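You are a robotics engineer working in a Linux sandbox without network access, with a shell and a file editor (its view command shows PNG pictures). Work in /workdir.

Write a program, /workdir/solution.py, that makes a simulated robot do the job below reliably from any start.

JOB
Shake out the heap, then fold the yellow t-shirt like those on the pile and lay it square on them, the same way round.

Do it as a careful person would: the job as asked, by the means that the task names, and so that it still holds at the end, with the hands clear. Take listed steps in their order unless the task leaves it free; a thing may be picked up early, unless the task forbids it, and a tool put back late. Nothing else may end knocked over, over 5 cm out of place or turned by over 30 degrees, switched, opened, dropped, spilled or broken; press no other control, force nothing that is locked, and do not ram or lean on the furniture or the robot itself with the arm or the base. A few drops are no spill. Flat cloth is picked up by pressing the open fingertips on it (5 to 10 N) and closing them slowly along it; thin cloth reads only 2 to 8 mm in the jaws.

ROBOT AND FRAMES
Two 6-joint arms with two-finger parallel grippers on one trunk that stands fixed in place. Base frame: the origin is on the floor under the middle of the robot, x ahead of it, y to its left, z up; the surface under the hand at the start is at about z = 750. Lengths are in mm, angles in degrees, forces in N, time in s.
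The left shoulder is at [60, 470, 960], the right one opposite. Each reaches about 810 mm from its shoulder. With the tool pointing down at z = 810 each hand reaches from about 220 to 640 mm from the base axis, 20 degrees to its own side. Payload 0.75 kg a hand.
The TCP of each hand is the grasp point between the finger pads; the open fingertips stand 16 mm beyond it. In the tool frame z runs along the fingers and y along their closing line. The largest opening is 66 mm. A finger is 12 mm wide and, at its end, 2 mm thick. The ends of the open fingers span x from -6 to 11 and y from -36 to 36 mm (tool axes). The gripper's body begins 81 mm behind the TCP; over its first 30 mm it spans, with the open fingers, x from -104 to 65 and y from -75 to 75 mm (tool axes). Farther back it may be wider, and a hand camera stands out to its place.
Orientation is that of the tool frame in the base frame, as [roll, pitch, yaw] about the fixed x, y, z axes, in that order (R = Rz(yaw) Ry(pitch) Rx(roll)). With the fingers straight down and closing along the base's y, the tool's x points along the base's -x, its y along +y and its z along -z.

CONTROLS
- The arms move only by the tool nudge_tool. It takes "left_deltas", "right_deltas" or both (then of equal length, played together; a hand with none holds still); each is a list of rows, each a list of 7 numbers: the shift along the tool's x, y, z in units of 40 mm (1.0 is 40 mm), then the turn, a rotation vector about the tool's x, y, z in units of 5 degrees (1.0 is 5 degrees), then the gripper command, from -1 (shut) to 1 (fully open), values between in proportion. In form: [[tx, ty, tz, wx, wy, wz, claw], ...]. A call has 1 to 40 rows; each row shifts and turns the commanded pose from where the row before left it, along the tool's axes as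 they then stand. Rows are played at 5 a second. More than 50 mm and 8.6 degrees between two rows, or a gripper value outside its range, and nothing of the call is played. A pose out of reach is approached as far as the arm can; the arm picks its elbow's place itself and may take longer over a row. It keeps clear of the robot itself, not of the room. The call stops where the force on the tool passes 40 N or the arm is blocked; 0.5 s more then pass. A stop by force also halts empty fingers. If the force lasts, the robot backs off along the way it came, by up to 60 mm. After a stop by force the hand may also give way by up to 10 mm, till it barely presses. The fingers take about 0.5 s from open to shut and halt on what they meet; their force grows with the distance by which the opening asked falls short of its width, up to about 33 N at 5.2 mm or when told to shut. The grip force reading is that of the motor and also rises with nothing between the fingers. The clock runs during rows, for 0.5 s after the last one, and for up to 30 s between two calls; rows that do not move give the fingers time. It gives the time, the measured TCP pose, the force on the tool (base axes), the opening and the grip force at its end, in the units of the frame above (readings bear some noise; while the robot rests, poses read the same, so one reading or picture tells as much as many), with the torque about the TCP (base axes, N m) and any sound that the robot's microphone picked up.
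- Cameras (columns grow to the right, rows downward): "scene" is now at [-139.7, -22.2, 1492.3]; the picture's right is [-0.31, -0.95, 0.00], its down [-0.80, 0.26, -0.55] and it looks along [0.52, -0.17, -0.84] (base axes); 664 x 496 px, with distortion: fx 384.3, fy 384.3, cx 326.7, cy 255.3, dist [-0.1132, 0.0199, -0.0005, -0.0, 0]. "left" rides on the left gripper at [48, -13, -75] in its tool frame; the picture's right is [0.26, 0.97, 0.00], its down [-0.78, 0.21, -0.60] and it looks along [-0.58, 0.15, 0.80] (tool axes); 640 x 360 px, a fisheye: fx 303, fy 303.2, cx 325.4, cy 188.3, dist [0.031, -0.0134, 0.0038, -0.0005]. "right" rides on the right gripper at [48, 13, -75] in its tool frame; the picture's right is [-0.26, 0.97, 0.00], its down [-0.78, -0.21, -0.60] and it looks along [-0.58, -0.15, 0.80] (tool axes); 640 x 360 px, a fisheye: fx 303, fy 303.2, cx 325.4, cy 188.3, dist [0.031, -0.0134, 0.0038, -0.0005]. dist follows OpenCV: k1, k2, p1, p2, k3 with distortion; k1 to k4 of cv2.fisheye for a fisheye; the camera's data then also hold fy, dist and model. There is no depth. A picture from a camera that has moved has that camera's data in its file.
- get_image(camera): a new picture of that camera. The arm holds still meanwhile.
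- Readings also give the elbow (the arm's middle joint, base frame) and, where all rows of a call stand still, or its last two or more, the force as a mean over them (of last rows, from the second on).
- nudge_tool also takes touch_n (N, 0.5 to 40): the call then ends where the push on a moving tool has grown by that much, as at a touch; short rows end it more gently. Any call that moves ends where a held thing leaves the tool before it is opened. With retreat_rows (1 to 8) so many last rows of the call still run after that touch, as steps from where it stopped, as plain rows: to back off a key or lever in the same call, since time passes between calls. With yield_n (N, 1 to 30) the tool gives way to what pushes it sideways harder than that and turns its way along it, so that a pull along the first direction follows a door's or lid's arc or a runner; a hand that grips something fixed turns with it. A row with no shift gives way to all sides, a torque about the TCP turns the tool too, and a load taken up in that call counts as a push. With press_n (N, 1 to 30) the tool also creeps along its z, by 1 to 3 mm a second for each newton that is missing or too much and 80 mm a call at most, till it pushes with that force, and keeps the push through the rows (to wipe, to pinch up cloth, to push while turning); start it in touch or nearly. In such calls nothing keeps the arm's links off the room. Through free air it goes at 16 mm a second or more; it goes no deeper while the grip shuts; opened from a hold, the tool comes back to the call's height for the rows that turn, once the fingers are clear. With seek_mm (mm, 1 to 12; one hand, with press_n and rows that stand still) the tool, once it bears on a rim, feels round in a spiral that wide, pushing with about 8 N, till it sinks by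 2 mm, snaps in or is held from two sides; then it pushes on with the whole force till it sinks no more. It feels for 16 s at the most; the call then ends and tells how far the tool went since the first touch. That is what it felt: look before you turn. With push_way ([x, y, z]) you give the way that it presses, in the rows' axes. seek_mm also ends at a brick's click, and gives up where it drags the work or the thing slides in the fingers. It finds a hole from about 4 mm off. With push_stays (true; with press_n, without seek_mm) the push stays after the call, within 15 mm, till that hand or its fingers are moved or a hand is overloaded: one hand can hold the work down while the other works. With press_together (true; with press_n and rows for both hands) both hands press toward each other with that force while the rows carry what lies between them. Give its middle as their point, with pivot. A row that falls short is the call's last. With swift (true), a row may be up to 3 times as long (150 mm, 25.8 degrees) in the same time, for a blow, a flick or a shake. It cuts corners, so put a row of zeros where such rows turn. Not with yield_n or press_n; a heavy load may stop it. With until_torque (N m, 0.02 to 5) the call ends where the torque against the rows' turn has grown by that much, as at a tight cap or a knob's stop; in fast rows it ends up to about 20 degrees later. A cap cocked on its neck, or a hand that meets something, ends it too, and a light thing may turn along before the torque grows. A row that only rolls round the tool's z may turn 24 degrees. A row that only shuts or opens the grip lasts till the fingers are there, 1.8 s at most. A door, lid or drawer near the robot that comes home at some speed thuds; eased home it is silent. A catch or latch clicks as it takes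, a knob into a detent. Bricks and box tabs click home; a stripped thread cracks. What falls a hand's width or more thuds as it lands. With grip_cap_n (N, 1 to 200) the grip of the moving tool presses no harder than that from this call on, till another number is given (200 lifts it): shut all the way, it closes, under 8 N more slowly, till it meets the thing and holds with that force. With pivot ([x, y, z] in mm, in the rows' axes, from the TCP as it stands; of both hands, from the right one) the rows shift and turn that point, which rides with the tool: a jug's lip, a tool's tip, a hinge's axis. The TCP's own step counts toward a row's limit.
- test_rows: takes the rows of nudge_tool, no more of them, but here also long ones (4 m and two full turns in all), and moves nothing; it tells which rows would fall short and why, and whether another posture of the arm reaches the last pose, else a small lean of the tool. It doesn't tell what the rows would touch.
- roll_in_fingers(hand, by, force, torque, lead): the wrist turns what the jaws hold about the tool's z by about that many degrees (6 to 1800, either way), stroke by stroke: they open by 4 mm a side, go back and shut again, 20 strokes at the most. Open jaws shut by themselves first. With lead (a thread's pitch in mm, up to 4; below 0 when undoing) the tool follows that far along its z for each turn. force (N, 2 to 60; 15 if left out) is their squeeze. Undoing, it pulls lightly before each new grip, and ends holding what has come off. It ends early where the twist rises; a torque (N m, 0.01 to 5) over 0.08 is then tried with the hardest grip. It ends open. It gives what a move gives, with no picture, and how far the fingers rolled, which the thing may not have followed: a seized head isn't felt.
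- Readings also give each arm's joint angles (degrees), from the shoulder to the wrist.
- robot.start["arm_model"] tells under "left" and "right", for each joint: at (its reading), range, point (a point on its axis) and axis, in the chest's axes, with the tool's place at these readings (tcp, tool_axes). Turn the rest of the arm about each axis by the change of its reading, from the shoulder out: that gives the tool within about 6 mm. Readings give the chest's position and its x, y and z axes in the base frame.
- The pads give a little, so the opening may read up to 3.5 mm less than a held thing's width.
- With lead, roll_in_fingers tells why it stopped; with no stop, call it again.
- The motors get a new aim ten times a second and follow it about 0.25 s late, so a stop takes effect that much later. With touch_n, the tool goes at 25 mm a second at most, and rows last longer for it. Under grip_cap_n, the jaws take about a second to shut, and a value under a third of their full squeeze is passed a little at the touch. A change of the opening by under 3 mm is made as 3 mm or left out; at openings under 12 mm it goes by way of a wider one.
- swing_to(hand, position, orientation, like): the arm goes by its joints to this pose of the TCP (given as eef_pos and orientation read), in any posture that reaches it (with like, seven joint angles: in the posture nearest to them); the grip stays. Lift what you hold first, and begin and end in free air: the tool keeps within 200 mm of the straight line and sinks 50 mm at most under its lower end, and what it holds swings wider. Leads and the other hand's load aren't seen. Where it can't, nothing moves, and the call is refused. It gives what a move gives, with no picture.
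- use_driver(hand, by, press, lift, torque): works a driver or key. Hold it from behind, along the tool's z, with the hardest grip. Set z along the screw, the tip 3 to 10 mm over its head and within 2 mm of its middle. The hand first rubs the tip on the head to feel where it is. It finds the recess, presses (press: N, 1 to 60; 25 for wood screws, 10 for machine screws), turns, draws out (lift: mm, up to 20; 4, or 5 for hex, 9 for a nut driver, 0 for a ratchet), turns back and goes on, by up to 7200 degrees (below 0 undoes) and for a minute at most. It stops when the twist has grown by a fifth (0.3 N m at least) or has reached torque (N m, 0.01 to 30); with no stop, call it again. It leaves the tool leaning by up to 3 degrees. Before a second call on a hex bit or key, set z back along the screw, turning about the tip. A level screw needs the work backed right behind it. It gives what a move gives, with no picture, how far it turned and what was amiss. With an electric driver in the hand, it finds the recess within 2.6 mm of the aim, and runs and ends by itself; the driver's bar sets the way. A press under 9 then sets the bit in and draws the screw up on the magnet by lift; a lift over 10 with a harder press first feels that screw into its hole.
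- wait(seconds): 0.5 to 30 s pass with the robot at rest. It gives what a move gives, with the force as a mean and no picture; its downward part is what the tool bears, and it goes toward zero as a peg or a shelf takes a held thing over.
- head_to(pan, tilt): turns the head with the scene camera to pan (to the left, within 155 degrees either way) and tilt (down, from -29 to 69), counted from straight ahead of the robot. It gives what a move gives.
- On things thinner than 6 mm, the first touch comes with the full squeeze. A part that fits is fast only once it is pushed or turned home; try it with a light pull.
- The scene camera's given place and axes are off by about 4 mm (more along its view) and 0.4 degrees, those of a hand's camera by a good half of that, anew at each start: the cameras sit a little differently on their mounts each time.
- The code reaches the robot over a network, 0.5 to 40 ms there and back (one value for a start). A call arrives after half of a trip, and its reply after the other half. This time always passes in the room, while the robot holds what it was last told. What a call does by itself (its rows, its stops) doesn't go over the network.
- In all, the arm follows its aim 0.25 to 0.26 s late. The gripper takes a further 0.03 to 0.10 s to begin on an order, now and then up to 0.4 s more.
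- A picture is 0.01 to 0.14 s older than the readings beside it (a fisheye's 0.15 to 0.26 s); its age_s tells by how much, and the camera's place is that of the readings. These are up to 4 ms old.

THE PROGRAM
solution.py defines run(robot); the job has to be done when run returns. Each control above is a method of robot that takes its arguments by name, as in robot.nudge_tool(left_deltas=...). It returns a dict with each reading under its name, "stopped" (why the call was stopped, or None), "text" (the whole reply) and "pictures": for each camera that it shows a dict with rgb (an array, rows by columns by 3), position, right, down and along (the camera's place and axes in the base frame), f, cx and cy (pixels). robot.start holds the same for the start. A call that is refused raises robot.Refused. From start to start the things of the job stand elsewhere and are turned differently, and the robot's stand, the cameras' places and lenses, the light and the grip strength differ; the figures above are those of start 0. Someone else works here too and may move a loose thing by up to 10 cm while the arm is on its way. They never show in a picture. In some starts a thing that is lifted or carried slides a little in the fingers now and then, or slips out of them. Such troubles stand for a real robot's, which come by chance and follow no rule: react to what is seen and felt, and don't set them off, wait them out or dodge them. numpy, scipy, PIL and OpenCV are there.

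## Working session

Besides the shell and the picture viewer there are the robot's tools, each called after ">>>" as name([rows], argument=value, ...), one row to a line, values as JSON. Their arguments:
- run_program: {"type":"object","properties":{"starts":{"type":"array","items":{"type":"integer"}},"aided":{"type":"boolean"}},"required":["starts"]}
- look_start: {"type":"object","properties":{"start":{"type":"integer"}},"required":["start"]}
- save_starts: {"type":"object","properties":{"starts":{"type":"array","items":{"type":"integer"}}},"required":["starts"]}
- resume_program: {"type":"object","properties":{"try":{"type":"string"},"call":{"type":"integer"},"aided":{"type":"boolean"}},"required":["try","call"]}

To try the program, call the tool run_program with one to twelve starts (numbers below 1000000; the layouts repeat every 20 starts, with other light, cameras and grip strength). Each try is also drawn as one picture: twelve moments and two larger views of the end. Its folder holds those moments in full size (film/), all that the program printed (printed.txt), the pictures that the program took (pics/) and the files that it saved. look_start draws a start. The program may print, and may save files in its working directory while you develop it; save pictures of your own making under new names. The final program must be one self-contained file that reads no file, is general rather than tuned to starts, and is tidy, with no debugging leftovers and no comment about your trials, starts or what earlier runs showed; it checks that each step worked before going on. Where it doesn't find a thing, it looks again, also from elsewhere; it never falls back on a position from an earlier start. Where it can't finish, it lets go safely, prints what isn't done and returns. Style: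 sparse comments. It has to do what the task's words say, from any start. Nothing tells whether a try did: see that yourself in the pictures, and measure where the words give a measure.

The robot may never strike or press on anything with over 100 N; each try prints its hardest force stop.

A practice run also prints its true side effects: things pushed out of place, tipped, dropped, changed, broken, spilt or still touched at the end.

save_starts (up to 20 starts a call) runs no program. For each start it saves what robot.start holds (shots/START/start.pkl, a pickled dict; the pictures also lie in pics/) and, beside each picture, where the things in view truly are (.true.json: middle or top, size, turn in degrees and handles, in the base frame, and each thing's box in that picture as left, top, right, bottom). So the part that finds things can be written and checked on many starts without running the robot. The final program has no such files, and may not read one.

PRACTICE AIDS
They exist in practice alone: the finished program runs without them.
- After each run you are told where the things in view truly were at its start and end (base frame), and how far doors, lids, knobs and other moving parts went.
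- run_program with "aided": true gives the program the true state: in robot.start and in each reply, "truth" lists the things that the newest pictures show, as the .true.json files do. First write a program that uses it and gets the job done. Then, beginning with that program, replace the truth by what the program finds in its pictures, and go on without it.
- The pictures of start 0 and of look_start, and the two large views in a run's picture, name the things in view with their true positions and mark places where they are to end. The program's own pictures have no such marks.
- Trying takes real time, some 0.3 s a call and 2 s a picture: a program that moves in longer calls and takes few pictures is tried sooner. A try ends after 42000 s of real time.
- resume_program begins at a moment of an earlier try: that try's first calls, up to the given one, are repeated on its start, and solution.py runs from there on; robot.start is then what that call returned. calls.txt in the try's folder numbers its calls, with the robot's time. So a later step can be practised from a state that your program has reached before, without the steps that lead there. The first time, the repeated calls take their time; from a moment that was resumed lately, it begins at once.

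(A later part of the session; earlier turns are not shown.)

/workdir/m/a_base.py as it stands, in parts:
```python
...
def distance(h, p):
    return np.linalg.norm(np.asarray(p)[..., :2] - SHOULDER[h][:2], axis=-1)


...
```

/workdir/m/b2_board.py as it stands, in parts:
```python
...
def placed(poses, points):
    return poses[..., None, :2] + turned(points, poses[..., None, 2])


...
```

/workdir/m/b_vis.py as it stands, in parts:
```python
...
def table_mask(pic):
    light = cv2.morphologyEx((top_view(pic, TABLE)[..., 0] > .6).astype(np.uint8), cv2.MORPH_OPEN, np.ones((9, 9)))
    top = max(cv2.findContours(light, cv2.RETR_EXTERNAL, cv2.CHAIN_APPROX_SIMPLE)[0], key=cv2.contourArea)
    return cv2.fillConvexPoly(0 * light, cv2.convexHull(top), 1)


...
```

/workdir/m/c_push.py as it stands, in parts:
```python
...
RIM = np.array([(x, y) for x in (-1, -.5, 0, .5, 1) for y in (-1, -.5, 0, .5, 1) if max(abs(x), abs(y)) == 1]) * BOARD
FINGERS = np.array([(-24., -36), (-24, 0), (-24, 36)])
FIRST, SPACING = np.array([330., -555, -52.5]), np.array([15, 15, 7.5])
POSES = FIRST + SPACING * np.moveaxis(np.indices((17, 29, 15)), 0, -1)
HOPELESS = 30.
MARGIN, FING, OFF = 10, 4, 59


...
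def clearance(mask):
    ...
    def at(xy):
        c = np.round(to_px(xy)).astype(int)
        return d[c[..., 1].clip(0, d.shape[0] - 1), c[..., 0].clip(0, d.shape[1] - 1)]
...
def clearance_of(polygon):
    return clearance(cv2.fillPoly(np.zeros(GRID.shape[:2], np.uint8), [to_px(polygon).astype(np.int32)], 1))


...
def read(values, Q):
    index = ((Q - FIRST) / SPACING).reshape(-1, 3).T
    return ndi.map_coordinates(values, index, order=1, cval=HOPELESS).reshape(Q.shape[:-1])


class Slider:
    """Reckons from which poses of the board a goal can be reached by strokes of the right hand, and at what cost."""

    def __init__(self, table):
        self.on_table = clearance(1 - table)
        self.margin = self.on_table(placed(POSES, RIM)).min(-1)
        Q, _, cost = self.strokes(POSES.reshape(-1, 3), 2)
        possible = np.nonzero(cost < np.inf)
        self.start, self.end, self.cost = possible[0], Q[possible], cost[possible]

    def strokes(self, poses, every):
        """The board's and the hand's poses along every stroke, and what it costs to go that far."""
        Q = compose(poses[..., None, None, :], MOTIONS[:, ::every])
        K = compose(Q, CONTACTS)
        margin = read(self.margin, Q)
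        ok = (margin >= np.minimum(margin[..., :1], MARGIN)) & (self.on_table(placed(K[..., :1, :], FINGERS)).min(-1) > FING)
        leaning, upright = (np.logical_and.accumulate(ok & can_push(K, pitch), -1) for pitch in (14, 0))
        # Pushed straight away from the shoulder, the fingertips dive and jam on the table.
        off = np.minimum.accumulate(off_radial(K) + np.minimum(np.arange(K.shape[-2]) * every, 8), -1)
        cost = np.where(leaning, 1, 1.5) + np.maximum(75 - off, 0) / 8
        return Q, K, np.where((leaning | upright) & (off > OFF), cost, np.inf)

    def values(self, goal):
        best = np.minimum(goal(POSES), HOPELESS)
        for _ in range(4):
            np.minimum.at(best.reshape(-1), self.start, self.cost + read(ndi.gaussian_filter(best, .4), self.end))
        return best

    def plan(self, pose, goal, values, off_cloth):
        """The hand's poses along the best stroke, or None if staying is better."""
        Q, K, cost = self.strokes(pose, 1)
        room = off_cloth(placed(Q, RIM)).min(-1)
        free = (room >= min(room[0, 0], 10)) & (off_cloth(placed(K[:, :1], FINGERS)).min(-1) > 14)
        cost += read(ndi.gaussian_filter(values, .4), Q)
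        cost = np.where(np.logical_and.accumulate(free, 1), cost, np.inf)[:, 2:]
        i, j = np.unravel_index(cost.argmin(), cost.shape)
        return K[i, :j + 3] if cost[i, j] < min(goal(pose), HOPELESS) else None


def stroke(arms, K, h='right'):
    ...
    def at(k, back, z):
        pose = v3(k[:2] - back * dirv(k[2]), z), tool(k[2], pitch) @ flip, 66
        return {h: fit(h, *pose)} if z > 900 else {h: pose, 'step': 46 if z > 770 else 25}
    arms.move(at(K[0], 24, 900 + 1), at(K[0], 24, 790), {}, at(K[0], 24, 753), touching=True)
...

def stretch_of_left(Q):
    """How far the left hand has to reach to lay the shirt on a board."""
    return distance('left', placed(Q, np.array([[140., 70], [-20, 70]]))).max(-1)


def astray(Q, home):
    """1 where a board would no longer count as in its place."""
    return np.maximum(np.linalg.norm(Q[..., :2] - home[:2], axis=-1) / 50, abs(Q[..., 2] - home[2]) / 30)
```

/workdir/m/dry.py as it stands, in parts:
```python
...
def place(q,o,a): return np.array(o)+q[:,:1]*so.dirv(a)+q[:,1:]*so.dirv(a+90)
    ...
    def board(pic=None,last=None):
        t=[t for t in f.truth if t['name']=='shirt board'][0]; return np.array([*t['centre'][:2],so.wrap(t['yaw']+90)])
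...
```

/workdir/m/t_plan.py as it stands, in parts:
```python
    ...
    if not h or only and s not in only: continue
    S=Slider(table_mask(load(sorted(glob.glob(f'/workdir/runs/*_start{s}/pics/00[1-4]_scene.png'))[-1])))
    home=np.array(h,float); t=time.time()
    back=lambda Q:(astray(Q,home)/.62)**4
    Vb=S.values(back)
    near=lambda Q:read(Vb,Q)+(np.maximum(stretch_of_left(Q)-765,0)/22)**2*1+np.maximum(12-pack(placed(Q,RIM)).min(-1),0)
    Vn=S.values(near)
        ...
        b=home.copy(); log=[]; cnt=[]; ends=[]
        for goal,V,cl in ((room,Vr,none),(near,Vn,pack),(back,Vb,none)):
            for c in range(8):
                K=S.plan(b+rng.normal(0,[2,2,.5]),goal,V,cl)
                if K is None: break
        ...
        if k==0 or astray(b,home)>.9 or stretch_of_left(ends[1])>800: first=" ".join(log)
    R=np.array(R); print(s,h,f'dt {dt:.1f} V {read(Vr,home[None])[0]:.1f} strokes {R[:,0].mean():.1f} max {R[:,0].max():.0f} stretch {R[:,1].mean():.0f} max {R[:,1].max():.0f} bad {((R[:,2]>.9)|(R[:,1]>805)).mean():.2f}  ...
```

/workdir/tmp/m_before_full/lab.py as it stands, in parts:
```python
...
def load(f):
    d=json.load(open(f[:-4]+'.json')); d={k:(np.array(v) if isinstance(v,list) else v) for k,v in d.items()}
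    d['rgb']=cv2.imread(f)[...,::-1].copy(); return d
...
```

```bash
cd /workdir; cat m/t5.py; python3 m/t5.py 036; python3 m/res.py 036; cat m/lay.py m/seq.py m/all.py m/lab.py
```

```text
import sys,re,glob,numpy as np
A=lambda s:np.array(re.findall(r'-?\d+\.?\d*(?:e[-+]\d+)?',s),float)
def loc(p,b):
    a=np.radians(b[2]); d=np.asarray(p)[...,:2]-b[:2]; return np.stack([d@[np.cos(a),np.sin(a)],d@[-np.sin(a),np.cos(a)]],-1).round().astype(int)
for d in sorted(sum([glob.glob(f'/workdir/runs/{r}_start*') for r in sys.argv[1:]],[]),key=lambda d:(d.split('/')[-1][:3],int(d.split('start')[-1]))):
    L=open(d+'/log.txt').read().split('\n')
    I=[i for i,l in enumerate(L) if l.startswith('packet')]
    if not I: continue
    i=I[-1]; bl=[l for l in L[:i] if l.startswith('board')][-1]; seen=A(bl.split('true')[0]); b=A(bl.split('true')[1])
    pk=A(L[i]); T0=A([l for l in L[:i] if l.startswith('    T ')][-1]); fr=np.r_[pk[:2],pk[2]]
    print('==',d.split('/')[-1],'board',b,'seen err',loc(seen,b),'held',pk[3:7],'err',pk[7:],'| true neck in packet',loc(T0[12:14],fr),'corners',loc(T0[20:32].reshape(4,3),fr).tolist())
    k=0
    for j in range(i,len(L)):
        l=L[j]
        if l.startswith('    T '):
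            t=A(l); print('    neck',loc(t[12:14],b),t[14],'corners',loc(t[20:32].reshape(4,3),b).tolist(),'own',loc(t[:12].reshape(4,3),b).tolist()); k+=1
            if k==3: break
        if re.match(r'#\d+ nudge_tool turn_onto',l):
            H=[A(x) for x in L[j+1:j+5] if re.match('    [lr] \[',x)][:2]
            print('        ',' | '.join(f"{loc(a[:2],b)} z {a[2]:.0f} lag {loc(b[:2]+a[3:5],b)} {a[5]:.0f} w {a[9]}" for a in H))
== 036_start1 board [ 402. -266.   28.] seen err [-1 -3] held [205.4  60.3 202.6 -57.8] err [-1.9 -2.   3.   9.4] | true neck in packet [7 0] corners [[14, -73], [217, -72], [208, 80], [10, 79]]
         [136 326] z 1035 lag [2 0] -21 w 5.8 | [ 89 213] z 1038 lag [-3  1] -15 w 7.9
         [134  62] z 1022 lag [1 0] -18 w 5.5 | [140 -58] z 1028 lag [-1  4] -9 w 7.7
    neck [148 -20] 846.0 corners [[71, -69], [142, -86], [147, 71], [88, 73]] own [[111, 24], [124, -76], [120, -37], [137, 35]]
         [71 63] z 985 lag [3 2] -14 w 5.5 | [ 81 -58] z 971 lag [1 5] -17 w 7.7
         [-20  63] z 884 lag [1 3] -17 w 5.5 | [-11 -61] z 895 lag [-2  3] -9 w 7.7
         [-59  63] z 836 lag [6 1] -8 w 5.5 | [-52 -60] z 831 lag [-1  3] -4 w 7.7
    neck [96 -5] 805.0 corners [[-74, -86], [95, -75], [112, 49], [-84, 75]] own [[21, 25], [13, -95], [13, -33], [-1, 40]]
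         [-137   65] z 901 lag [4 3] -39 w 64.3 | [-130  -59] z 929 lag [-3  3] -11 w 63.6
    neck [91  1] 805.0 corners [[-118, -75], [93, -69], [89, 72], [-133, 61]] own [[19, 26], [15, -95], [13, -33], [-6, 44]]
== 036_start2 board [ 359. -224.    1.] seen err [ 3 -5] held [205.7  62.  202.8 -69.5] err [ 0.  -3.8  1.5 -0.8] | true neck in packet [ 5 -2] corners [[8, -68], [208, -82], [206, 85], [14, 77]]
         [  7 293] z 1042 lag [-2  0] -14 w 5.5 | [ 12 149] z 1029 lag [ 1 -1] -24 w 5.0
         [135  56] z 1034 lag [-4 -3] -7 w 5.2 | [139 -78] z 1025 lag [-1  5] -13 w 5.0
    neck [146 -10] 839.0 corners [[140, -88], [139, 78], [96, 92], [82, -88]] own [[111, 42], [116, -75], [107, -34], [139, 30]]
         [81 58] z 967 lag [ 0 -1] -20 w 5.2 | [ 79 -83] z 980 lag [0 0] -11 w 5.0
         [-12  62] z 906 lag [0 2] -2 w 5.2 | [-10 -83] z 893 lag [-1 -1] -5 w 5.0
         [-53  61] z 820 lag [5 1] -8 w 5.2 | [-53 -82] z 832 lag [0 0] 1 w 5.0
    neck [104 -36] 805.0 corners [[102, -91], [113, 44], [-73, 85], [-66, -93]] own [[32, 59], [49, -85], [6, -41], [19, 31]]
         [-130   66] z 917 lag [2 5] -23 w 63.6 | [-133  -84] z 932 lag [-5 -2] -8 w 63.8
    neck [103 -34] 805.0 corners [[102, -89], [112, 46], [-107, 63], [-98, -84]] own [[34, 59], [49, -85], [6, -41], [18, 32]]
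== 036_start3 board [ 393. -229.    4.] seen err [5 5] held [205.6  65.3 209.  -64.2] err [-7.1 -8.3 -3.9  2.1] | true neck in packet [ 4 -4] corners [[5, -69], [207, -92], [206, 83], [9, 73]]
         [ -1 311] z 1034 lag [1 0] -22 w 7.8 | [ -6 178] z 1039 lag [-1  0] -20 w 8.1
         [132  69] z 1023 lag [-2  0] -18 w 7.4 | [137 -55] z 1026 lag [-1  9] -18 w 8.1
    neck [157   4] 844.0 corners [[140, -80], [163, 63], [129, 98], [66, -55]] own [[113, 36], [127, -52], [141, -40], [140, 46]]
         [72 64] z 978 lag [-1 -1] -20 w 7.4 | [ 77 -69] z 986 lag [2 1] -15 w 8.1
         [-19  73] z 895 lag [-3  3] -12 w 7.4 | [-19 -66] z 894 lag [ 0 -2] -10 w 7.8
         [-62  74] z 820 lag [-2  4] -19 w 7.4 | [-64 -65] z 834 lag [-1  0] -2 w 7.8
    neck [ 91 -13] 805.0 corners [[87, -80], [100, 56], [-92, 90], [-85, -80]] own [[25, 49], [13, -64], [-9, -42], [4, 45]]
         [-134   75] z 906 lag [1 6] -34 w 63.6 | [-142  -68] z 932 lag [-4 -4] -8 w 64.0
    neck [84 -5] 805.0 corners [[-121, -81], [86, -70], [88, 66], [-130, 84]] own [[24, 50], [12, -65], [-11, -42], [-5, 48]]
== 036_start4 board [ 402. -312.   21.] seen err [-4  0] held [202.3  66.1 204.6 -68.7] err [10.6  2.  -0.4 -0.2] | true neck in packet [18  3] corners [[10, -64], [213, -80], [222, 93], [39, 93]]
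         [ 81 308] z 1027 lag [0 2] -25 w 6.0 | [ 49 161] z 1035 lag [-2  1] -20 w 3.8
         [148  72] z 1015 lag [5 2] -22 w 5.8 | [131 -74] z 1033 lag [0 3] -7 w 3.6
    neck [138 -49] 848.0 corners [[92, -129], [118, -135], [137, 91], [95, 59]] own [[124, 38], [120, -120], [125, -97], [123, 2]]
         [75 70] z 955 lag [-1  3] -45 w 5.8 | [ 68 -77] z 970 lag [1 3] -16 w 3.6
         [-4 73] z 912 lag [1 5] -20 w 5.8 | [-22 -76] z 895 lag [-2  2] -9 w 3.6
         [-46  75] z 833 lag [5 5] -13 w 5.8 | [-65 -77] z 833 lag [-1  3] -2 w 3.6
    neck [ 99 -32] 806.0 corners [[-83, -80], [91, -96], [112, 37], [-56, 91]] own [[59, 48], [11, -109], [12, -90], [-16, 16]]
         [-129   75] z 892 lag [-2  7] -48 w 64.0 | [-143  -76] z 931 lag [-4  3] -9 w 63.8
    neck [ 95 -23] 806.0 corners [[-132, -70], [92, -89], [104, 47], [-117, 93]] own [[55, 49], [10, -109], [11, -91], [-15, 17]]
== 036_start5 board [ 408. -276.   24.] seen err [-4 -4] held [206.1  67.5 205.6 -61.7] err [8.1 4.4 7.5 5.6] | true neck in packet [13 -7] corners [[26, -85], [215, -85], [215, 98], [25, 97]]
         [121 355] z 1044 lag [0 2] -12 w 8.7 | [ 58 224] z 1049 lag [-3 -1] -6 w 7.6
         [143  72] z 1038 lag [2 1] -3 w 8.4 | [136 -67] z 1041 lag [-4  3] 1 w 7.2
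    neck [129 -13] 859.0 corners [[90, -78], [145, -92], [138, 94], [92, 86]] own [[99, 48], [125, -73], [127, -69], [126, 47]]
         [77 71] z 984 lag [-1  1] 1 w 8.4 | [ 82 -68] z 972 lag [-1  4] -8 w 7.2
         [-8 70] z 883 lag [2 1] -5 w 8.4 | [-10 -68] z 892 lag [-1  5] -3 w 7.2
         [-50  68] z 831 lag [8 0] 0 w 8.0 | [-50 -69] z 832 lag [3 5] 3 w 7.2
    neck [92 -3] 805.0 corners [[-71, -86], [93, -83], [84, 74], [-78, 83]] own [[3, 49], [52, -85], [-6, -73], [17, 55]]
         [-126   66] z 915 lag [ 7 -2] -25 w 64.2 | [-135  -68] z 935 lag [-6  6] -5 w 64.2
    neck [93 -3] 805.0 corners [[-110, -87], [94, -84], [85, 74], [-124, 75]] own [[3, 49], [52, -85], [-7, -72], [18, 55]]
== 036_start7 board [ 401. -194.    1.] seen err [-8  3] held [201.4  61.9 200.5 -58.6] err [0.6 0.9 7.5 2.7] | true neck in packet [13 -7] corners [[23, -95], [217, -73], [217, 78], [16, 72]]
         [-25 295] z 1043 lag [-3 -1] -9 w 6.8 | [-19 164] z 1042 lag [-3  1] -9 w 7.4
         [125  69] z 1040 lag [-4 -3] 4 w 6.5 | [133 -51] z 1025 lag [-2  9] -11 w 7.4
    neck [136  50] 855.0 corners [[143, -78], [185, 78], [110, 117], [78, -45]] own [[120, 70], [132, -62], [127, -16], [141, 103]]
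         [69 68] z 974 lag [-3 -1] 0 w 6.5 | [ 75 -60] z 978 lag [0 3] -9 w 7.4
         [-20  71] z 876 lag [-4 -1] -11 w 6.5 | [-12 -59] z 891 lag [0 2] -4 w 7.4
         [-61  73] z 829 lag [-1  0] -7 w 6.5 | [-53 -56] z 834 lag [3 4] 4 w 7.4
    neck [113  12] 804.0 corners [[-67, -81], [122, -56], [100, 81], [-76, 90]] own [[40, 64], [50, -77], [42, -37], [3, 95]]
         [-135   75] z 927 lag [-1  2] -13 w 64.5 | [-134  -61] z 932 lag [-3 -2] -8 w 64.5
    neck [112   9] 805.0 corners [[-112, -72], [120, -59], [100, 79], [-115, 74]] own [[40, 64], [49, -78], [40, -38], [3, 95]]
== 036_start15 board [ 388. -264.   18.] seen err [22 -2] held [209.2  57.7 208.3 -73. ] err [ 1.3 -2.3  3.4 -0.8] | true neck in packet [17 -1] corners [[27, -79], [218, -86], [213, 85], [23, 79]]
         [ 50 328] z 1045 lag [-6  0] -14 w 6.8 | [ 11 192] z 1037 lag [1 0] -21 w 7.0
         [150  58] z 1043 lag [-8 -2] -1 w 6.6 | [162 -79] z 1036 lag [1 5] -7 w 6.8
    neck [155 -15] 852.0 corners [[120, -102], [162, -91], [165, 81], [106, 68]] own [[129, 37], [142, -74], [134, -31], [142, 41]]
         [92 56] z 982 lag [-11  -2] -2 w 6.6 | [ 97 -81] z 974 lag [-1  4] -16 w 6.6
         [ 7 59] z 886 lag [-9  0] -5 w 6.5 | [  6 -82] z 895 lag [-3  4] -10 w 6.6
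         [-38  58] z 834 lag [-7 -1] 2 w 6.6 | [-39 -82] z 831 lag [-4  3] -5 w 6.6
    neck [120 -28] 805.0 corners [[-58, -90], [87, -106], [141, 13], [-32, 98]] own [[52, 43], [57, -76], [40, -35], [-4, 51]]
         [-112   63] z 913 lag [-6  4] -27 w 64.3 | [-115  -82] z 930 lag [-5  3] -10 w 63.4
    neck [103  -9] 805.0 corners [[-104, -86], [89, -97], [119, 37], [-115, 71]] own [[40, 48], [55, -75], [39, -31], [-14, 55]]
== 036_start18 board [ 420. -202.    4.] seen err [8 2] held [209.7  51.8 210.9 -55.7] err [-8.1 -3.7 -7.6  8.5] | true neck in packet [ -2 -12] corners [[1, -81], [213, -75], [201, 78], [12, 83]]
         [-52 286] z 1050 lag [-5  0] -10 w 7.7 | [-53 178] z 1043 lag [-3  1] -18 w 7.4
         [132  53] z 1041 lag [-5 -3] -3 w 7.4 | [134 -46] z 1041 lag [-2  7] -5 w 7.4
    neck [153 -27] 852.0 corners [[142, -83], [170, 47], [125, 83], [96, -67]] own [[105, 8], [120, -29], [135, -37], [136, 31]]
         [73 53] z 971 lag [-5 -1] -16 w 7.0 | [ 72 -54] z 973 lag [-1  1] -16 w 7.4
         [-16  58] z 905 lag [-3 -1] -1 w 7.0 | [-20 -54] z 896 lag [-2 -3] -10 w 7.4
         [-60  61] z 822 lag [0 0] -4 w 7.4 | [-65 -50] z 834 lag [ 0 -2] -2 w 7.4
    neck [105 -36] 805.0 corners [[98, -91], [115, 33], [-85, 77], [-88, -74]] own [[19, 22], [13, -35], [8, -39], [17, 57]]
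         [-136   66] z 923 lag [-1  4] -17 w 63.7 | [-143  -51] z 929 lag [-4 -4] -11 w 64.0
    neck [ 94 -30] 805.0 corners [[75, -98], [98, 50], [-122, 83], [-133, -63]] own [[16, 23], [13, -35], [8, -39], [7, 58]]
== 036_start19 board [ 394. -207.    8.] seen err [ 5 -9] held [210.8  57.  202.1 -55.6] err [-3.4 -0.1 -7.2  0.5] | true neck in packet [5 1] corners [[196, -79], [220, 65], [37, 108], [-10, -49]]
         [-18 275] z 1039 lag [0 1] -22 w 3.0 | [-35 148] z 1029 lag [ 0 -1] -23 w 7.6
         [137  54] z 1034 lag [-1 -2] -12 w 2.9 | [137 -70] z 1016 lag [2 1] -21 w 7.6
    neck [180 -55] 843.0 corners [[93, -85], [177, -80], [142, 88], [105, 87]] own [[131, 62], [121, -48], [142, -67], [157, 17]]
         [73 55] z 978 lag [-1 -1] -18 w 2.9 | [ 72 -73] z 982 lag [ 3 -2] -17 w 7.6
         [-17  59] z 891 lag [0 2] -17 w 2.9 | [-17 -69] z 892 lag [ 0 -1] -11 w 7.4
         [-62  58] z 820 lag [2 3] -23 w 2.9 | [-61 -72] z 833 lag [-1 -2] -4 w 7.4
    neck [ 99 -92] 790.0 corners [[-84, -91], [84, -116], [98, 58], [-70, 81]] own [[44, 96], [-11, -59], [18, -75], [103, 47]]
         [-138   61] z 904 lag [2 6] -36 w 64.0 | [-138  -71] z 932 lag [-4 -1] -8 w 63.5
    neck [ 95 -99] 795.0 corners [[-113, -87], [87, -116], [28, 128], [-103, 77]] own [[28, 128], [-11, -60], [12, -80], [85, 39]]
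036_start0 neck [-63. 574.] centre [-123.  446.] top 786.0 pile on board [ 0. -2.] 0.0
036_start1 neck [91.  3.] centre [-38.   2.] top 850.0 pile on board [ 0. -1.] 1.0
036_start2 neck [103. -32.] centre [-19.  -6.] top 857.0 pile on board [-0. -2.] 0.0
036_start3 neck [84. -4.] centre [-44.   3.] top 857.0 pile on board [ 1. -2.] 0.0
036_start4 neck [ 96. -23.] centre [-30.  -5.] top 849.0 pile on board [ 0. -1.] 1.0
036_start5 neck [92. -2.] centre [-31.  -3.] top 847.0 pile on board [ 0. -3.] 1.0
036_start7 neck [112.  10.] centre [-20.   8.] top 859.0 pile on board [-0. -2.] 0.0
036_start9 neck [-51. 386.] centre [ 74. 407.] top 800.0 pile on board [ 0. -2.] 0.0
036_start14 neck [ -2. 445.] centre [126. 440.] top 795.0 pile on board [ 1. -1.] 0.0
036_start15 neck [ 56. -32.] centre [-65.   2.] top 846.0 pile on board [ 7. -4.] -4.0
036_start18 neck [ 92. -27.] centre [-36.   3.] top 843.0 pile on board [16.  2.] 0.0
036_start19 neck [ 94. -99.] centre [-19. -13.] top 860.0 pile on board [ 0. -2.] 1.0
import sys,re; sys.path.insert(0,'/workdir/m')
from seq import *
T=[]
for s in sys.argv[2].split(','):
    S=shots(sys.argv[1],s); I=[i for i,q in enumerate(S) if q[1].startswith('turn_onto_pile') and q[1].endswith('.s')][-2:]
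    for i in I+[I[-1]+1]:
        im=cv2.imread(S[i][0])[60:360,270:570]; im=cv2.resize(im,None,fx=1.1,fy=1.1,interpolation=cv2.INTER_CUBIC); cv2.putText(im,s,(4,14),0,.5,(255,0,0),2); T.append(im)
mont(T,6)
"""python3 m/seq.py RUN starts tags : top views of scene pictures with true marks"""
import sys,re,ast; sys.path.insert(0,'/workdir/m')
from lab import *
n=lib('a_base','b_vis')
def shots(run,s):
    d=f'/workdir/runs/{run}_start{s}'; L=open(d+'/log.txt').read().split('\n'); G=[]
    for i,l in enumerate(L):
        if re.match(r'#\d+ get_image',l):
            m=re.match(r'    T (\[\[.*\]\]) (\[.*?\])',L[i+1]); G.append((l.split()[2],m and (np.array(ast.literal_eval(m[1])),np.array(ast.literal_eval(m[2])))))
    F=sorted(glob.glob(d+'/pics/*.png')); F=F[len(F)-len(G):]
    return [(f,g,t) for f,(g,t) in zip(F,G)]
def view(f,t,z,x=(700,190),y=(270,-270),k=.8):
    U,V=np.meshgrid(np.arange(x[0],x[1],-1/k),np.arange(y[0],y[1],-1/k),indexing='ij')
    im=n['sample'](load(f),np.dstack([U,V]),z)[...,::-1].astype(np.uint8).copy()
    if t:
        for p,c in [(q,(0,0,255)) for q in t[0]]+[(t[1],(255,0,0))]:
            cv2.circle(im,(int((y[0]-p[1])*k),int((x[0]-p[0])*k)),3,c,-1)
    return im
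if __name__=='__main__':
    run=sys.argv[1]; T=[]; specs=[a.split(':') for a in sys.argv[3:]]
    for s in sys.argv[2].split(','):
        S=shots(run,s)
        for tag,k,z,*w in specs:
            m=[q for q in S if re.search(tag,q[1]) and q[1].endswith('.s')]
            w=int(w[0]) if w else 270
            im=view(m[int(k)][0],m[int(k)][2],int(z),y=(w,-w)) if -len(m)<=int(k)<len(m) else np.zeros((408,int(w*1.6),3),np.uint8)
            cv2.putText(im,s,(4,14),0,.5,(255,0,0),2); T.append(im)
    per=len(specs); rows=[np.hstack(T[i:i+per]) for i in range(0,len(T),per)]
    mont(rows,max(1,2100//rows[0].shape[1]))
"""python3 m/all.py RUN start tag [first count]: top views of every scene picture whose tag matches"""
import sys,re; sys.path.insert(0,'/workdir/m')
from seq import *
S=[q for q in shots(sys.argv[1],sys.argv[2]) if re.search(sys.argv[3],q[1]) and q[1].endswith('.s')]
a=int(sys.argv[4]) if len(sys.argv)>4 else 0; b=int(sys.argv[5]) if len(sys.argv)>5 else 18
T=[]
for i,q in list(enumerate(S))[a:a+b]:
    im=view(q[0],q[2],756,x=(760,190),y=(330,-330),k=.5); cv2.putText(im,f'{i} '+q[1].split('<')[-1][:-2],(4,14),0,.5,(255,0,0),1); T.append(im)
mont(T,6)
import sys,json,glob,cv2,pickle,numpy as np
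def lib(*parts):
    ns={}; exec(''.join(open(f'/workdir/m/{p}.py').read() for p in parts),ns); return ns
def load(f):
    d=json.load(open(f[:-4]+'.json')); d={k:(np.array(v) if isinstance(v,list) else v) for k,v in d.items()}
    d['rgb']=cv2.imread(f)[...,::-1].copy(); return d
def truth(s,name):
    T=json.load(open(glob.glob(f'/workdir/shots/{s}/pics/*scene*.true.json')[0]))
    T=T if isinstance(T,list) else T['things']
    t=[t for t in T if t['name']==name]
    return max(t,key=lambda t:t['centre'][2]) if t else None
def mont(T,cols,path='/workdir/tmp/o.png'):
    T=list(T)+[np.zeros_like(T[0])]*(-len(T)%cols)
    cv2.imwrite(path,np.vstack([np.hstack(T[i:i+cols]) for i in range(0,len(T),cols)]))/workdir/m/t5.py:19: SyntaxWarning: invalid escape sequence '\['
  H=[A(x) for x in L[j+1:j+5] if re.match('    [lr] \[',x)][:2]
```

View /workdir/tmp/o.png

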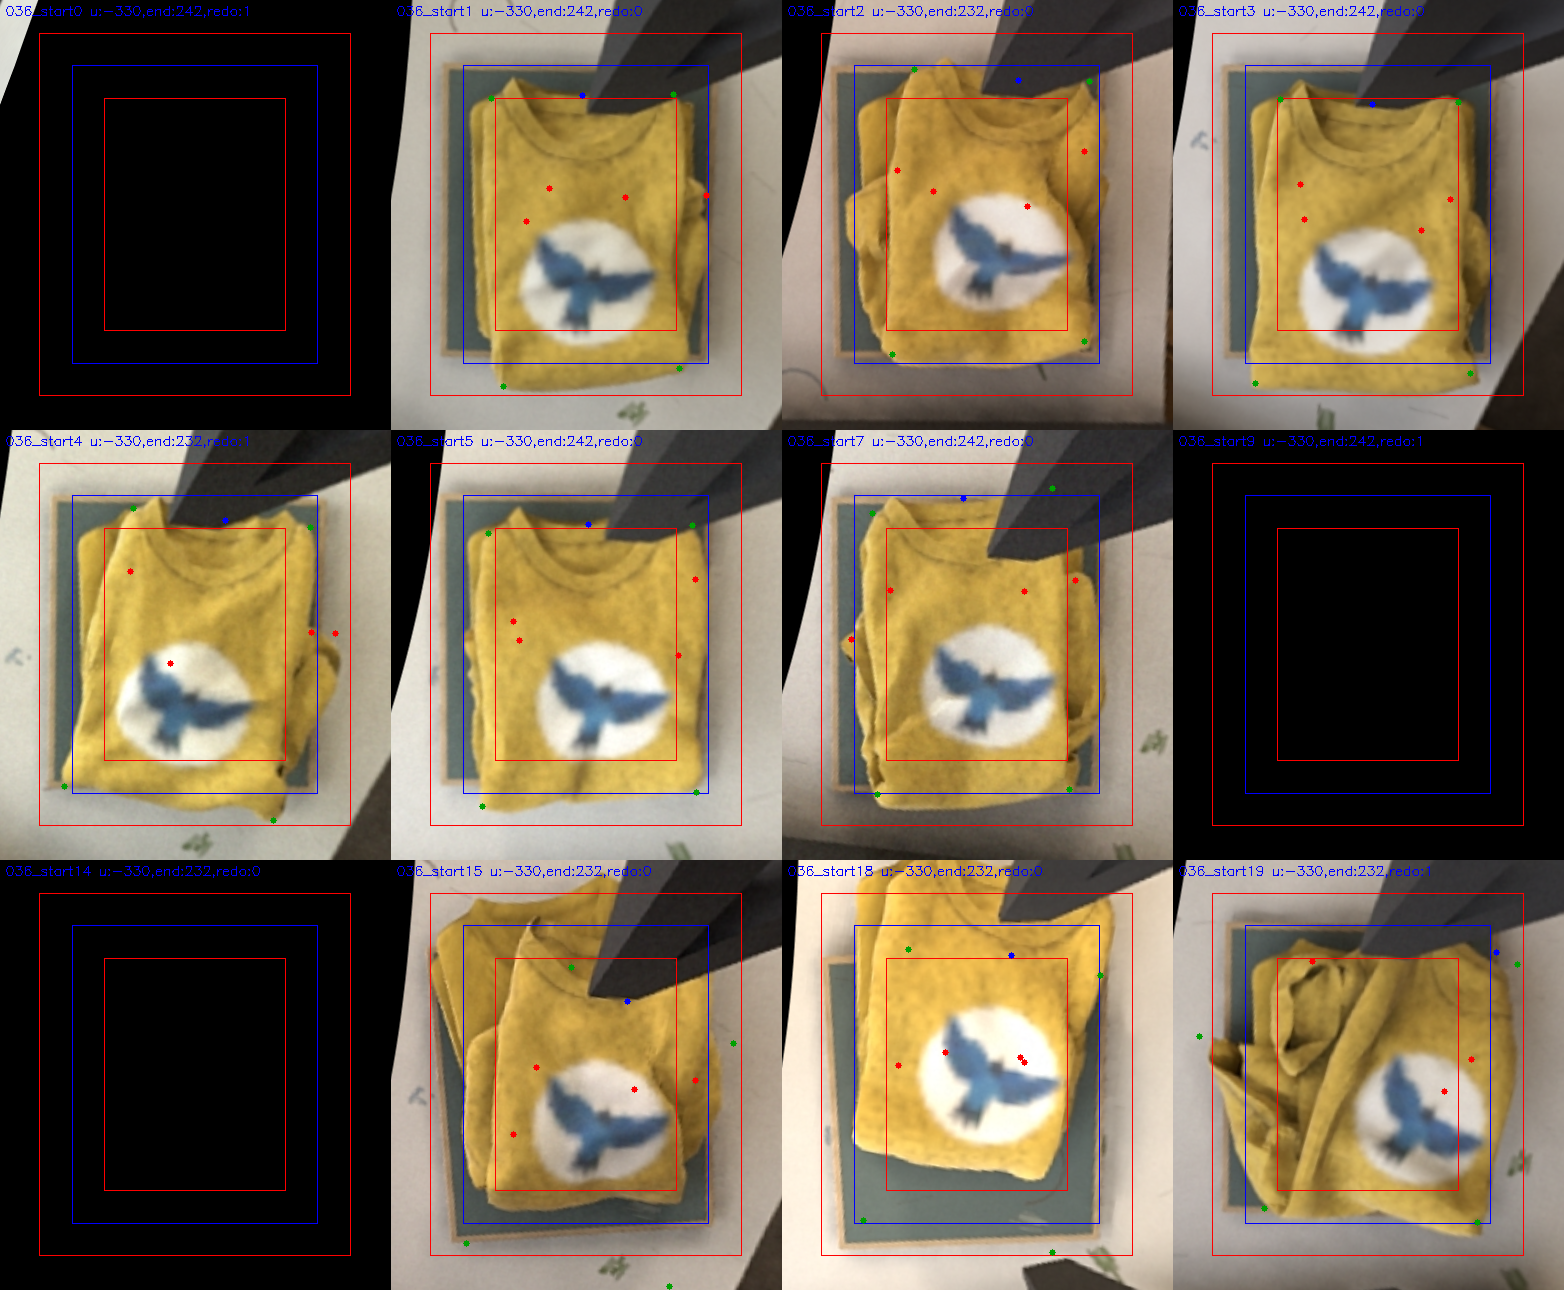

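```bash
cd /workdir; cp m/c_push.py m/c_push_new.bak; python3 - <<'EOF'
import re
p='m/c_push.py'; s=open(p).read()
s=s.replace('''FIRST, SPACING = np.array([330., -555, -52.5]), np.array([15, 15, 7.5])
POSES = FIRST + SPACING * np.moveaxis(np.indices((17, 29, 15)), 0, -1)
HOPELESS = 30.
MARGIN, FING, OFF = 10, 4, 59
''','''FIRST, SPACING = np.array([300., -555, -52.5]), np.array([15, 15, 7.5])
POSES = FIRST + SPACING * np.moveaxis(np.indices((19, 29, 15)), 0, -1)
HOPELESS = 30.
HEM = np.array([632., 5])
FLAT_SHIRT = np.array([(10, 165), (-270, 165), (-290, 205), (-430, 205),
                       (-430, -205), (-290, -205), (-270, -165), (10, -165)])
PACKET = np.array([(-110, 95), (-370, 95), (-370, -95), (-110, -95)])
MARGIN, FING, OFF = 5, 4, 59
''')
i=s.index('class Slider'); j=s.index('    def strokes(')
s=s[:i]+'''def stretch_of_left(Q):
    """How far the left hand has to reach to lay the shirt on a board."""
    return distance('left', placed(Q, np.array([[140., 70], [-20, 70]]))).max(-1)


def astray(Q, home):
    """1 where a board would no longer count as in its place."""
    return np.maximum(np.linalg.norm(Q[..., :2] - home[:2], axis=-1) / 50, abs(Q[..., 2] - home[2]) / 30)


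class Slider:
    """Plans the right hand's strokes that take the board aside, then within reach of both hands, then back home."""

    def __init__(self, table, home):
        self.home, self.on_table = home, clearance(1 - table)
        self.off_flat, self.off_packet = clearance_of(HEM + FLAT_SHIRT), clearance_of(HEM + PACKET)
        self.margin = self.on_table(placed(POSES, RIM)).min(-1)
        Q, _, cost = self.strokes(POSES.reshape(-1, 3), 2)
        possible = np.nonzero(cost < np.inf)
        start, end, cost = possible[0], Q[possible], cost[possible]
        self.values = {}
        for goal in (self.back, self.near, self.aside):
            best = self.values[goal] = np.minimum(goal(POSES), HOPELESS)
            for _ in range(4):
                np.minimum.at(best.reshape(-1), start, cost + read(ndi.gaussian_filter(best, .4), end))

    def back(self, Q):
        return (astray(Q, self.home) / .62) ** 4

    def near(self, Q):
        on_packet = np.maximum(12 - self.off_packet(placed(Q, RIM)).min(-1), 0)
        return read(self.values[self.back], Q) + (np.maximum(stretch_of_left(Q) - 765, 0) / 22) ** 2 + on_packet

    def aside(self, Q):
        return read(self.values[self.near], Q) + np.maximum(5 - self.off_flat(placed(Q, RIM)), 0).sum(-1)

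'''+s[j:]
i=s.index('    def values(self'); j=s.index('    def plan(')
s=s[:i]+s[j:]
s=s.replace("def plan(self, pose, goal, values, off_cloth):","def plan(self, pose, goal, off_cloth):").replace("read(ndi.gaussian_filter(values, .4), Q)","read(ndi.gaussian_filter(self.values[goal], .4), Q)")
s=s.replace("return K[i, :j + 3] if cost[i, j] < min(goal(pose), HOPELESS) else None","return K[i, :j + 3] if cost[i, j] + GAIN < min(goal(pose), HOPELESS) else None").replace("MARGIN, FING, OFF = 5, 4, 59","MARGIN, FING, OFF, GAIN = 5, 4, 59, 0")
s=s.replace("if z > 900 else","if z > 850 else").replace("900 + 1","900")
s=s[:s.rindex('\n\ndef stretch_of_left')]
open(p,'w').write(s)

p='m/t_plan.py'; s=open(p).read()
i=s.index("    S=Slider("); j=s.index("    R=[]")
s=s[:i]+'''    home=np.array(h,float); t=time.time()
    S=Slider(table_mask(load(sorted(glob.glob(f'/workdir/runs/*_start{s}/pics/00[1-4]_scene.png'))[-1])),home); dt=time.time()-t
    Vr=S.values[S.aside]
'''+s[j:]
s=s.replace("for goal,V,cl in ((room,Vr,none),(near,Vn,pack),(back,Vb,none)):","for goal,cl in ((S.aside,none),(S.near,pack),(S.back,none)):").replace("goal,V,cl)","goal,cl)")
s=s.replace("""room {R[:,3].min():.0f}\\n      ',first)""","""room {R[:,3].min():.0f}'+(' '+first if only else ''))""")
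open(p,'w').write(s)
EOF
tail -30 m/c_push.py; nproc
(python3 m/t_plan.py 40 "MARGIN=5" > tmp/p1.txt &  python3 m/t_plan.py 40 "MARGIN=0,FING=0" > tmp/p2.txt &  python3 m/t_plan.py 40 "MARGIN=0,FING=0,GAIN=.4" > tmp/p3.txt; wait); cat tmp/p1.txt; echo; cat tmp/p2.txt; echo; cat tmp/p3.txt
```

```text
        return Q, K, np.where((leaning | upright) & (off > OFF), cost, np.inf)

    def plan(self, pose, goal, off_cloth):
        """The hand's poses along the best stroke, or None if staying is better."""
        Q, K, cost = self.strokes(pose, 1)
        room = off_cloth(placed(Q, RIM)).min(-1)
        free = (room >= min(room[0, 0], 10)) & (off_cloth(placed(K[:, :1], FINGERS)).min(-1) > 14)
        cost += read(ndi.gaussian_filter(self.values[goal], .4), Q)
        cost = np.where(np.logical_and.accumulate(free, 1), cost, np.inf)[:, 2:]
        i, j = np.unravel_index(cost.argmin(), cost.shape)
        return K[i, :j + 3] if cost[i, j] + GAIN < min(goal(pose), HOPELESS) else None


def stroke(arms, K, h='right'):
    """Pushes the board's edge with both fingertips along the poses K."""
    pitch = 14 if can_push(K, 14).all() else 0
    flip, way = rot([0, 0, 1], 180 * (off_radial(K[0]) > 95)), dirv(K[-1, 2])

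    def at(k, back, z):
        pose = v3(k[:2] - back * dirv(k[2]), z), tool(k[2], pitch) @ flip, 66
        return {h: fit(h, *pose)} if z > 850 else {h: pose, 'step': 46 if z > 770 else 25}
    arms.move(at(K[0], 24, 900), at(K[0], 24, 790), {}, at(K[0], 24, 753), touching=True)
    if arms.pose(h)[0][2] < 761:
        z = 753 + np.clip(.4 * (arms.state[h + '_contact_force'][2] - 4), 0, 4) * (off_radial(K[0]) < 85)
        arms.move(at(K[0], 24, z), *[at(k, 3, z) for k in [*K[:-1:2], K[-1]]], {}, touching=True)
        behind = np.clip(-arms.lag(h)[:2] @ way, 0, 20)
        if behind > 4:
            arms.move(at(K[-1], 3 - behind, z), touching=True)
    arms.move({h: by(v3(-22 * way, 8))}, {h: by(v3(-10 * way, 170))})
    arms.park()
2
0 (400, -417, -9) dt 4.6 V 2.4 strokes 2.0 max 2 stretch 761 max 778 bad 0.00 astray 0.24 max 0.66 room 78
1 (457, -375, 25) dt 3.6 V 2.2 strokes 2.0 max 3 stretch 765 max 787 bad 0.00 astray 0.26 max 0.47 room 52
2 (427, -331, -31) dt 3.2 V 8.1 strokes 6.1 max 12 stretch 775 max 1002 bad 0.07 astray 0.66 max 4.37 room 2
3 (419, -434, 29) dt 3.3 V 3.5 strokes 3.8 max 9 stretch 765 max 784 bad 0.00 astray 0.35 max 0.62 room 23
4 (455, -352, 25) dt 3.4 V 2.3 strokes 2.2 max 3 stretch 767 max 791 bad 0.00 astray 0.22 max 0.59 room 28
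5 (435, -306, -3) dt 3.4 V 4.3 strokes 3.3 max 5 stretch 770 max 788 bad 0.00 astray 0.47 max 0.71 room 28
6 (497, -311, -27) dt 3.4 V 10.0 strokes 6.8 max 12 stretch 782 max 847 bad 0.05 astray 0.45 max 0.74 room 8
7 (371, -382, 16) dt 3.4 V 2.8 strokes 2.6 max 4 stretch 769 max 786 bad 0.00 astray 0.38 max 0.74 room 66
8 (467, -337, -3) dt 4.1 V 4.1 strokes 3.5 max 5 stretch 773 max 802 bad 0.00 astray 0.46 max 0.73 room 10
9 (382, -352, -4) dt 3.5 V 2.4 strokes 2.2 max 3 stretch 764 max 785 bad 0.00 astray 0.22 max 0.45 room 24
11 (423, -391, 10) dt 4.0 V 2.2 strokes 2.1 max 3 stretch 759 max 779 bad 0.00 astray 0.24 max 0.69 room 84
12 (418, -234, 27) dt 3.5 V 3.6 strokes 3.3 max 5 stretch 772 max 788 bad 0.00 astray 0.27 max 0.58 room 22
13 (470, -339, 23) dt 3.1 V 2.7 strokes 2.4 max 4 stretch 774 max 788 bad 0.00 astray 0.22 max 0.42 room 18
14 (382, -438, 10) dt 4.3 V 2.2 strokes 2.0 max 3 stretch 758 max 773 bad 0.00 astray 0.27 max 0.50 room 122
15 (484, -300, 30) dt 3.7 V 4.3 strokes 2.9 max 5 stretch 789 max 803 bad 0.00 astray 0.36 max 0.61 room 12
16 (493, -348, -14) dt 3.9 V 6.8 strokes 5.0 max 10 stretch 787 max 805 bad 0.00 astray 0.55 max 0.76 room 22
17 (407, -327, 3) dt 3.8 V 2.8 strokes 2.1 max 4 stretch 770 max 782 bad 0.00 astray 0.21 max 0.61 room 10
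18 (503, -329, -17) dt 3.2 V 8.3 strokes 6.2 max 10 stretch 785 max 805 bad 0.05 astray 0.53 max 0.79 room 8
19 (401, -466, -1) dt 2.5 V 2.2 strokes 2.1 max 3 stretch 751 max 767 bad 0.00 astray 0.28 max 0.57 room 144

0 (400, -417, -9) dt 3.6 V 2.3 strokes 2.0 max 2 stretch 759 max 778 bad 0.00 astray 0.24 max 0.68 room 78
1 (457, -375, 25) dt 3.4 V 2.2 strokes 2.0 max 3 stretch 765 max 787 bad 0.00 astray 0.26 max 0.47 room 52
2 (427, -331, -31) dt 3.1 V 7.6 strokes 6.5 max 15 stretch 756 max 802 bad 0.00 astray 0.51 max 0.82 room 6
3 (419, -434, 29) dt 4.0 V 2.2 strokes 2.0 max 3 stretch 753 max 772 bad 0.00 astray 0.26 max 0.54 room 106
4 (455, -352, 25) dt 3.7 V 2.3 strokes 2.2 max 3 stretch 765 max 780 bad 0.00 astray 0.21 max 0.38 room 28
5 (435, -306, -3) dt 3.6 V 4.3 strokes 3.4 max 5 stretch 769 max 784 bad 0.00 astray 0.47 max 0.66 room 28
6 (497, -311, -27) dt 3.7 V 9.6 strokes 6.3 max 16 stretch 777 max 876 bad 0.12 astray 0.41 max 2.60 room 8
7 (371, -382, 16) dt 4.1 V 2.1 strokes 2.0 max 2 stretch 747 max 761 bad 0.00 astray 0.23 max 0.52 room 66
8 (467, -337, -3) dt 3.9 V 4.1 strokes 3.9 max 7 stretch 767 max 780 bad 0.00 astray 0.42 max 0.67 room 10
9 (382, -352, -4) dt 3.9 V 2.4 strokes 2.2 max 4 stretch 762 max 783 bad 0.00 astray 0.24 max 0.50 room 24
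11 (423, -391, 10) dt 3.8 V 2.2 strokes 2.0 max 3 stretch 758 max 779 bad 0.00 astray 0.25 max 0.51 room 84
12 (418, -234, 27) dt 3.3 V 3.5 strokes 3.3 max 6 stretch 774 max 788 bad 0.00 astray 0.24 max 0.56 room 12
13 (470, -339, 23) dt 4.1 V 2.7 strokes 2.1 max 3 stretch 774 max 791 bad 0.00 astray 0.21 max 0.47 room 18
14 (382, -438, 10) dt 3.7 V 2.1 strokes 2.0 max 2 stretch 744 max 775 bad 0.00 astray 0.27 max 0.52 room 122
15 (484, -300, 30) dt 4.6 V 4.3 strokes 2.8 max 5 stretch 790 max 805 bad 0.00 astray 0.39 max 0.68 room 32
16 (493, -348, -14) dt 4.3 V 6.6 strokes 4.8 max 9 stretch 787 max 806 bad 0.03 astray 0.53 max 0.69 room 42
17 (407, -327, 3) dt 2.8 V 2.7 strokes 2.2 max 5 stretch 771 max 783 bad 0.00 astray 0.21 max 0.41 room 10
18 (503, -329, -17) dt 3.9 V 8.1 strokes 5.9 max 11 stretch 788 max 804 bad 0.00 astray 0.53 max 0.79 room 28
19 (401, -466, -1) dt 2.6 V 2.1 strokes 2.0 max 3 stretch 753 max 770 bad 0.00 astray 0.32 max 0.65 room 144

0 (400, -417, -9) dt 4.5 V 2.3 strokes 2.0 max 2 stretch 759 max 778 bad 0.00 astray 0.24 max 0.68 room 78
1 (457, -375, 25) dt 3.8 V 2.2 strokes 2.0 max 3 stretch 765 max 787 bad 0.00 astray 0.26 max 0.47 room 52
2 (427, -331, -31) dt 3.1 V 7.6 strokes 5.8 max 15 stretch 767 max 805 bad 0.03 astray 0.51 max 0.80 room 4
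3 (419, -434, 29) dt 3.7 V 2.2 strokes 2.0 max 3 stretch 752 max 772 bad 0.00 astray 0.26 max 0.54 room 106
4 (455, -352, 25) dt 3.4 V 2.3 strokes 2.1 max 3 stretch 765 max 780 bad 0.00 astray 0.22 max 0.38 room 28
5 (435, -306, -3) dt 3.1 V 4.3 strokes 3.4 max 5 stretch 770 max 785 bad 0.00 astray 0.44 max 0.70 room 25
6 (497, -311, -27) dt 3.2 V 9.6 strokes 6.7 max 14 stretch 778 max 876 bad 0.17 astray 0.51 max 4.33 room 28
7 (371, -382, 16) dt 4.0 V 2.1 strokes 2.0 max 2 stretch 750 max 779 bad 0.00 astray 0.22 max 0.49 room 66
8 (467, -337, -3) dt 3.9 V 4.1 strokes 3.8 max 7 stretch 770 max 787 bad 0.00 astray 0.45 max 0.71 room 10
9 (382, -352, -4) dt 3.7 V 2.4 strokes 2.1 max 3 stretch 761 max 785 bad 0.00 astray 0.25 max 0.49 room 24
11 (423, -391, 10) dt 3.8 V 2.2 strokes 2.0 max 3 stretch 758 max 779 bad 0.00 astray 0.23 max 0.39 room 84
12 (418, -234, 27) dt 4.1 V 3.5 strokes 3.2 max 6 stretch 773 max 792 bad 0.00 astray 0.25 max 0.70 room 8
13 (470, -339, 23) dt 4.1 V 2.7 strokes 2.1 max 3 stretch 774 max 791 bad 0.00 astray 0.21 max 0.43 room 18
14 (382, -438, 10) dt 4.5 V 2.1 strokes 2.0 max 2 stretch 741 max 765 bad 0.00 astray 0.24 max 0.60 room 122
15 (484, -300, 30) dt 3.4 V 4.3 strokes 2.5 max 5 stretch 789 max 806 bad 0.03 astray 0.44 max 0.77 room 32
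16 (493, -348, -14) dt 2.9 V 6.6 strokes 4.4 max 7 stretch 785 max 804 bad 0.00 astray 0.48 max 0.72 room 40
17 (407, -327, 3) dt 2.8 V 2.7 strokes 2.1 max 5 stretch 774 max 792 bad 0.00 astray 0.24 max 0.48 room 10
18 (503, -329, -17) dt 3.1 V 8.1 strokes 5.0 max 8 stretch 784 max 813 bad 0.07 astray 0.58 max 0.85 room 38
19 (401, -466, -1) dt 3.2 V 2.1 strokes 2.0 max 3 stretch 753 max 784 bad 0.00 astray 0.27 max 0.65 room 144
```

```bash
cd /workdir; python3 - <<'EOF'
p='m/c_push.py'; s=open(p).read()
s=s.replace('''        self.margin = self.on_table(placed(POSES, RIM)).min(-1)
''','''        rim = placed(POSES, RIM)
        self.margin = np.minimum(15 + self.on_table(rim) - clearance(table)(rim), rim[..., 0] - 200).min(-1)
''').replace("MARGIN, FING, OFF, GAIN = 5, 4, 59, 0","MARGIN, FING, OFF, GAIN = 0, 4, 59, 0")
open(p,'w').write(s)
EOF
(python3 m/t_plan.py 60 "MARGIN=0" 2 6 18 16 > tmp/p1.txt &  python3 m/t_plan.py 60 "MARGIN=0" 3 7 15 8 > tmp/p2.txt; wait); cat tmp/p1.txt; echo; cat tmp/p2.txt
```

```text
2 (427, -331, -31) dt 2.0 V 8.0 strokes 5.9 max 12 stretch 772 max 807 bad 0.02 astray 0.50 max 0.84 room 2 [off 159 p14 -> [396, -368, -19]] | [off 76 p14 -> [415, -232, -1]] | [off 131 p0 -> [405, -313, -13]] |
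6 (497, -311, -27) dt 1.9 V 9.9 strokes 6.6 max 11 stretch 771 max 808 bad 0.02 astray 0.39 max 0.75 room 2 [off 153 p14 -> [476, -358, -8]] | [off 84 p14 -> [469, -247, 15]] | [off 114 p0 -> [480, -360, -8]] [off 83 p14 -> [486, -296, -16]] |
16 (493, -348, -14) dt 1.9 V 6.8 strokes 5.0 max 8 stretch 782 max 802 bad 0.02 astray 0.50 max 0.99 room 14 [off 78 p14 -> [498, -291, -2]] [off 131 p14 -> [501, -364, 16]] | [off 106 p14 -> [458, -283, 30]] | [off 99 p14 -> [480, -396, 7]] |
18 (503, -329, -17) dt 1.8 V 8.3 strokes 6.3 max 15 stretch 784 max 842 bad 0.07 astray 0.62 max 3.34 room 10 [off 142 p14 -> [496, -361, -6]] | [off 86 p14 -> [495, -245, 21]] | [off 108 p0 -> [532, -364, 3]] [off 96 p14 -> [534, -340, -5]] |

3 (419, -434, 29) dt 2.2 V 2.6 strokes 2.2 max 5 stretch 768 max 790 bad 0.00 astray 0.29 max 0.75 room 106 | [off 132 p14 -> [354, -251, 8]] | [off 137 p14 -> [425, -437, 30]] |
7 (371, -382, 16) dt 2.2 V 2.6 strokes 2.0 max 3 stretch 772 max 791 bad 0.00 astray 0.29 max 0.63 room 66 | [off 114 p14 -> [339, -247, 0]] | [off 142 p14 -> [352, -378, 14]] |
8 (467, -337, -3) dt 2.0 V 4.1 strokes 3.5 max 6 stretch 771 max 803 bad 0.00 astray 0.39 max 0.74 room 10 [off 130 p14 -> [480, -416, 11]] | [off 108 p14 -> [436, -267, 27]] [off 110 p14 -> [458, -277, 23]] | [off 105 p14 -> [473, -345, 6]] |
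15 (484, -300, 30) dt 1.8 V 4.3 strokes 2.9 max 8 stretch 787 max 807 bad 0.03 astray 0.39 max 0.65 room 8 [off 96 p14 -> [521, -363, 35]] | [off 123 p14 -> [470, -269, 36]] [off 96 p14 -> [481, -289, 38]] | |
```

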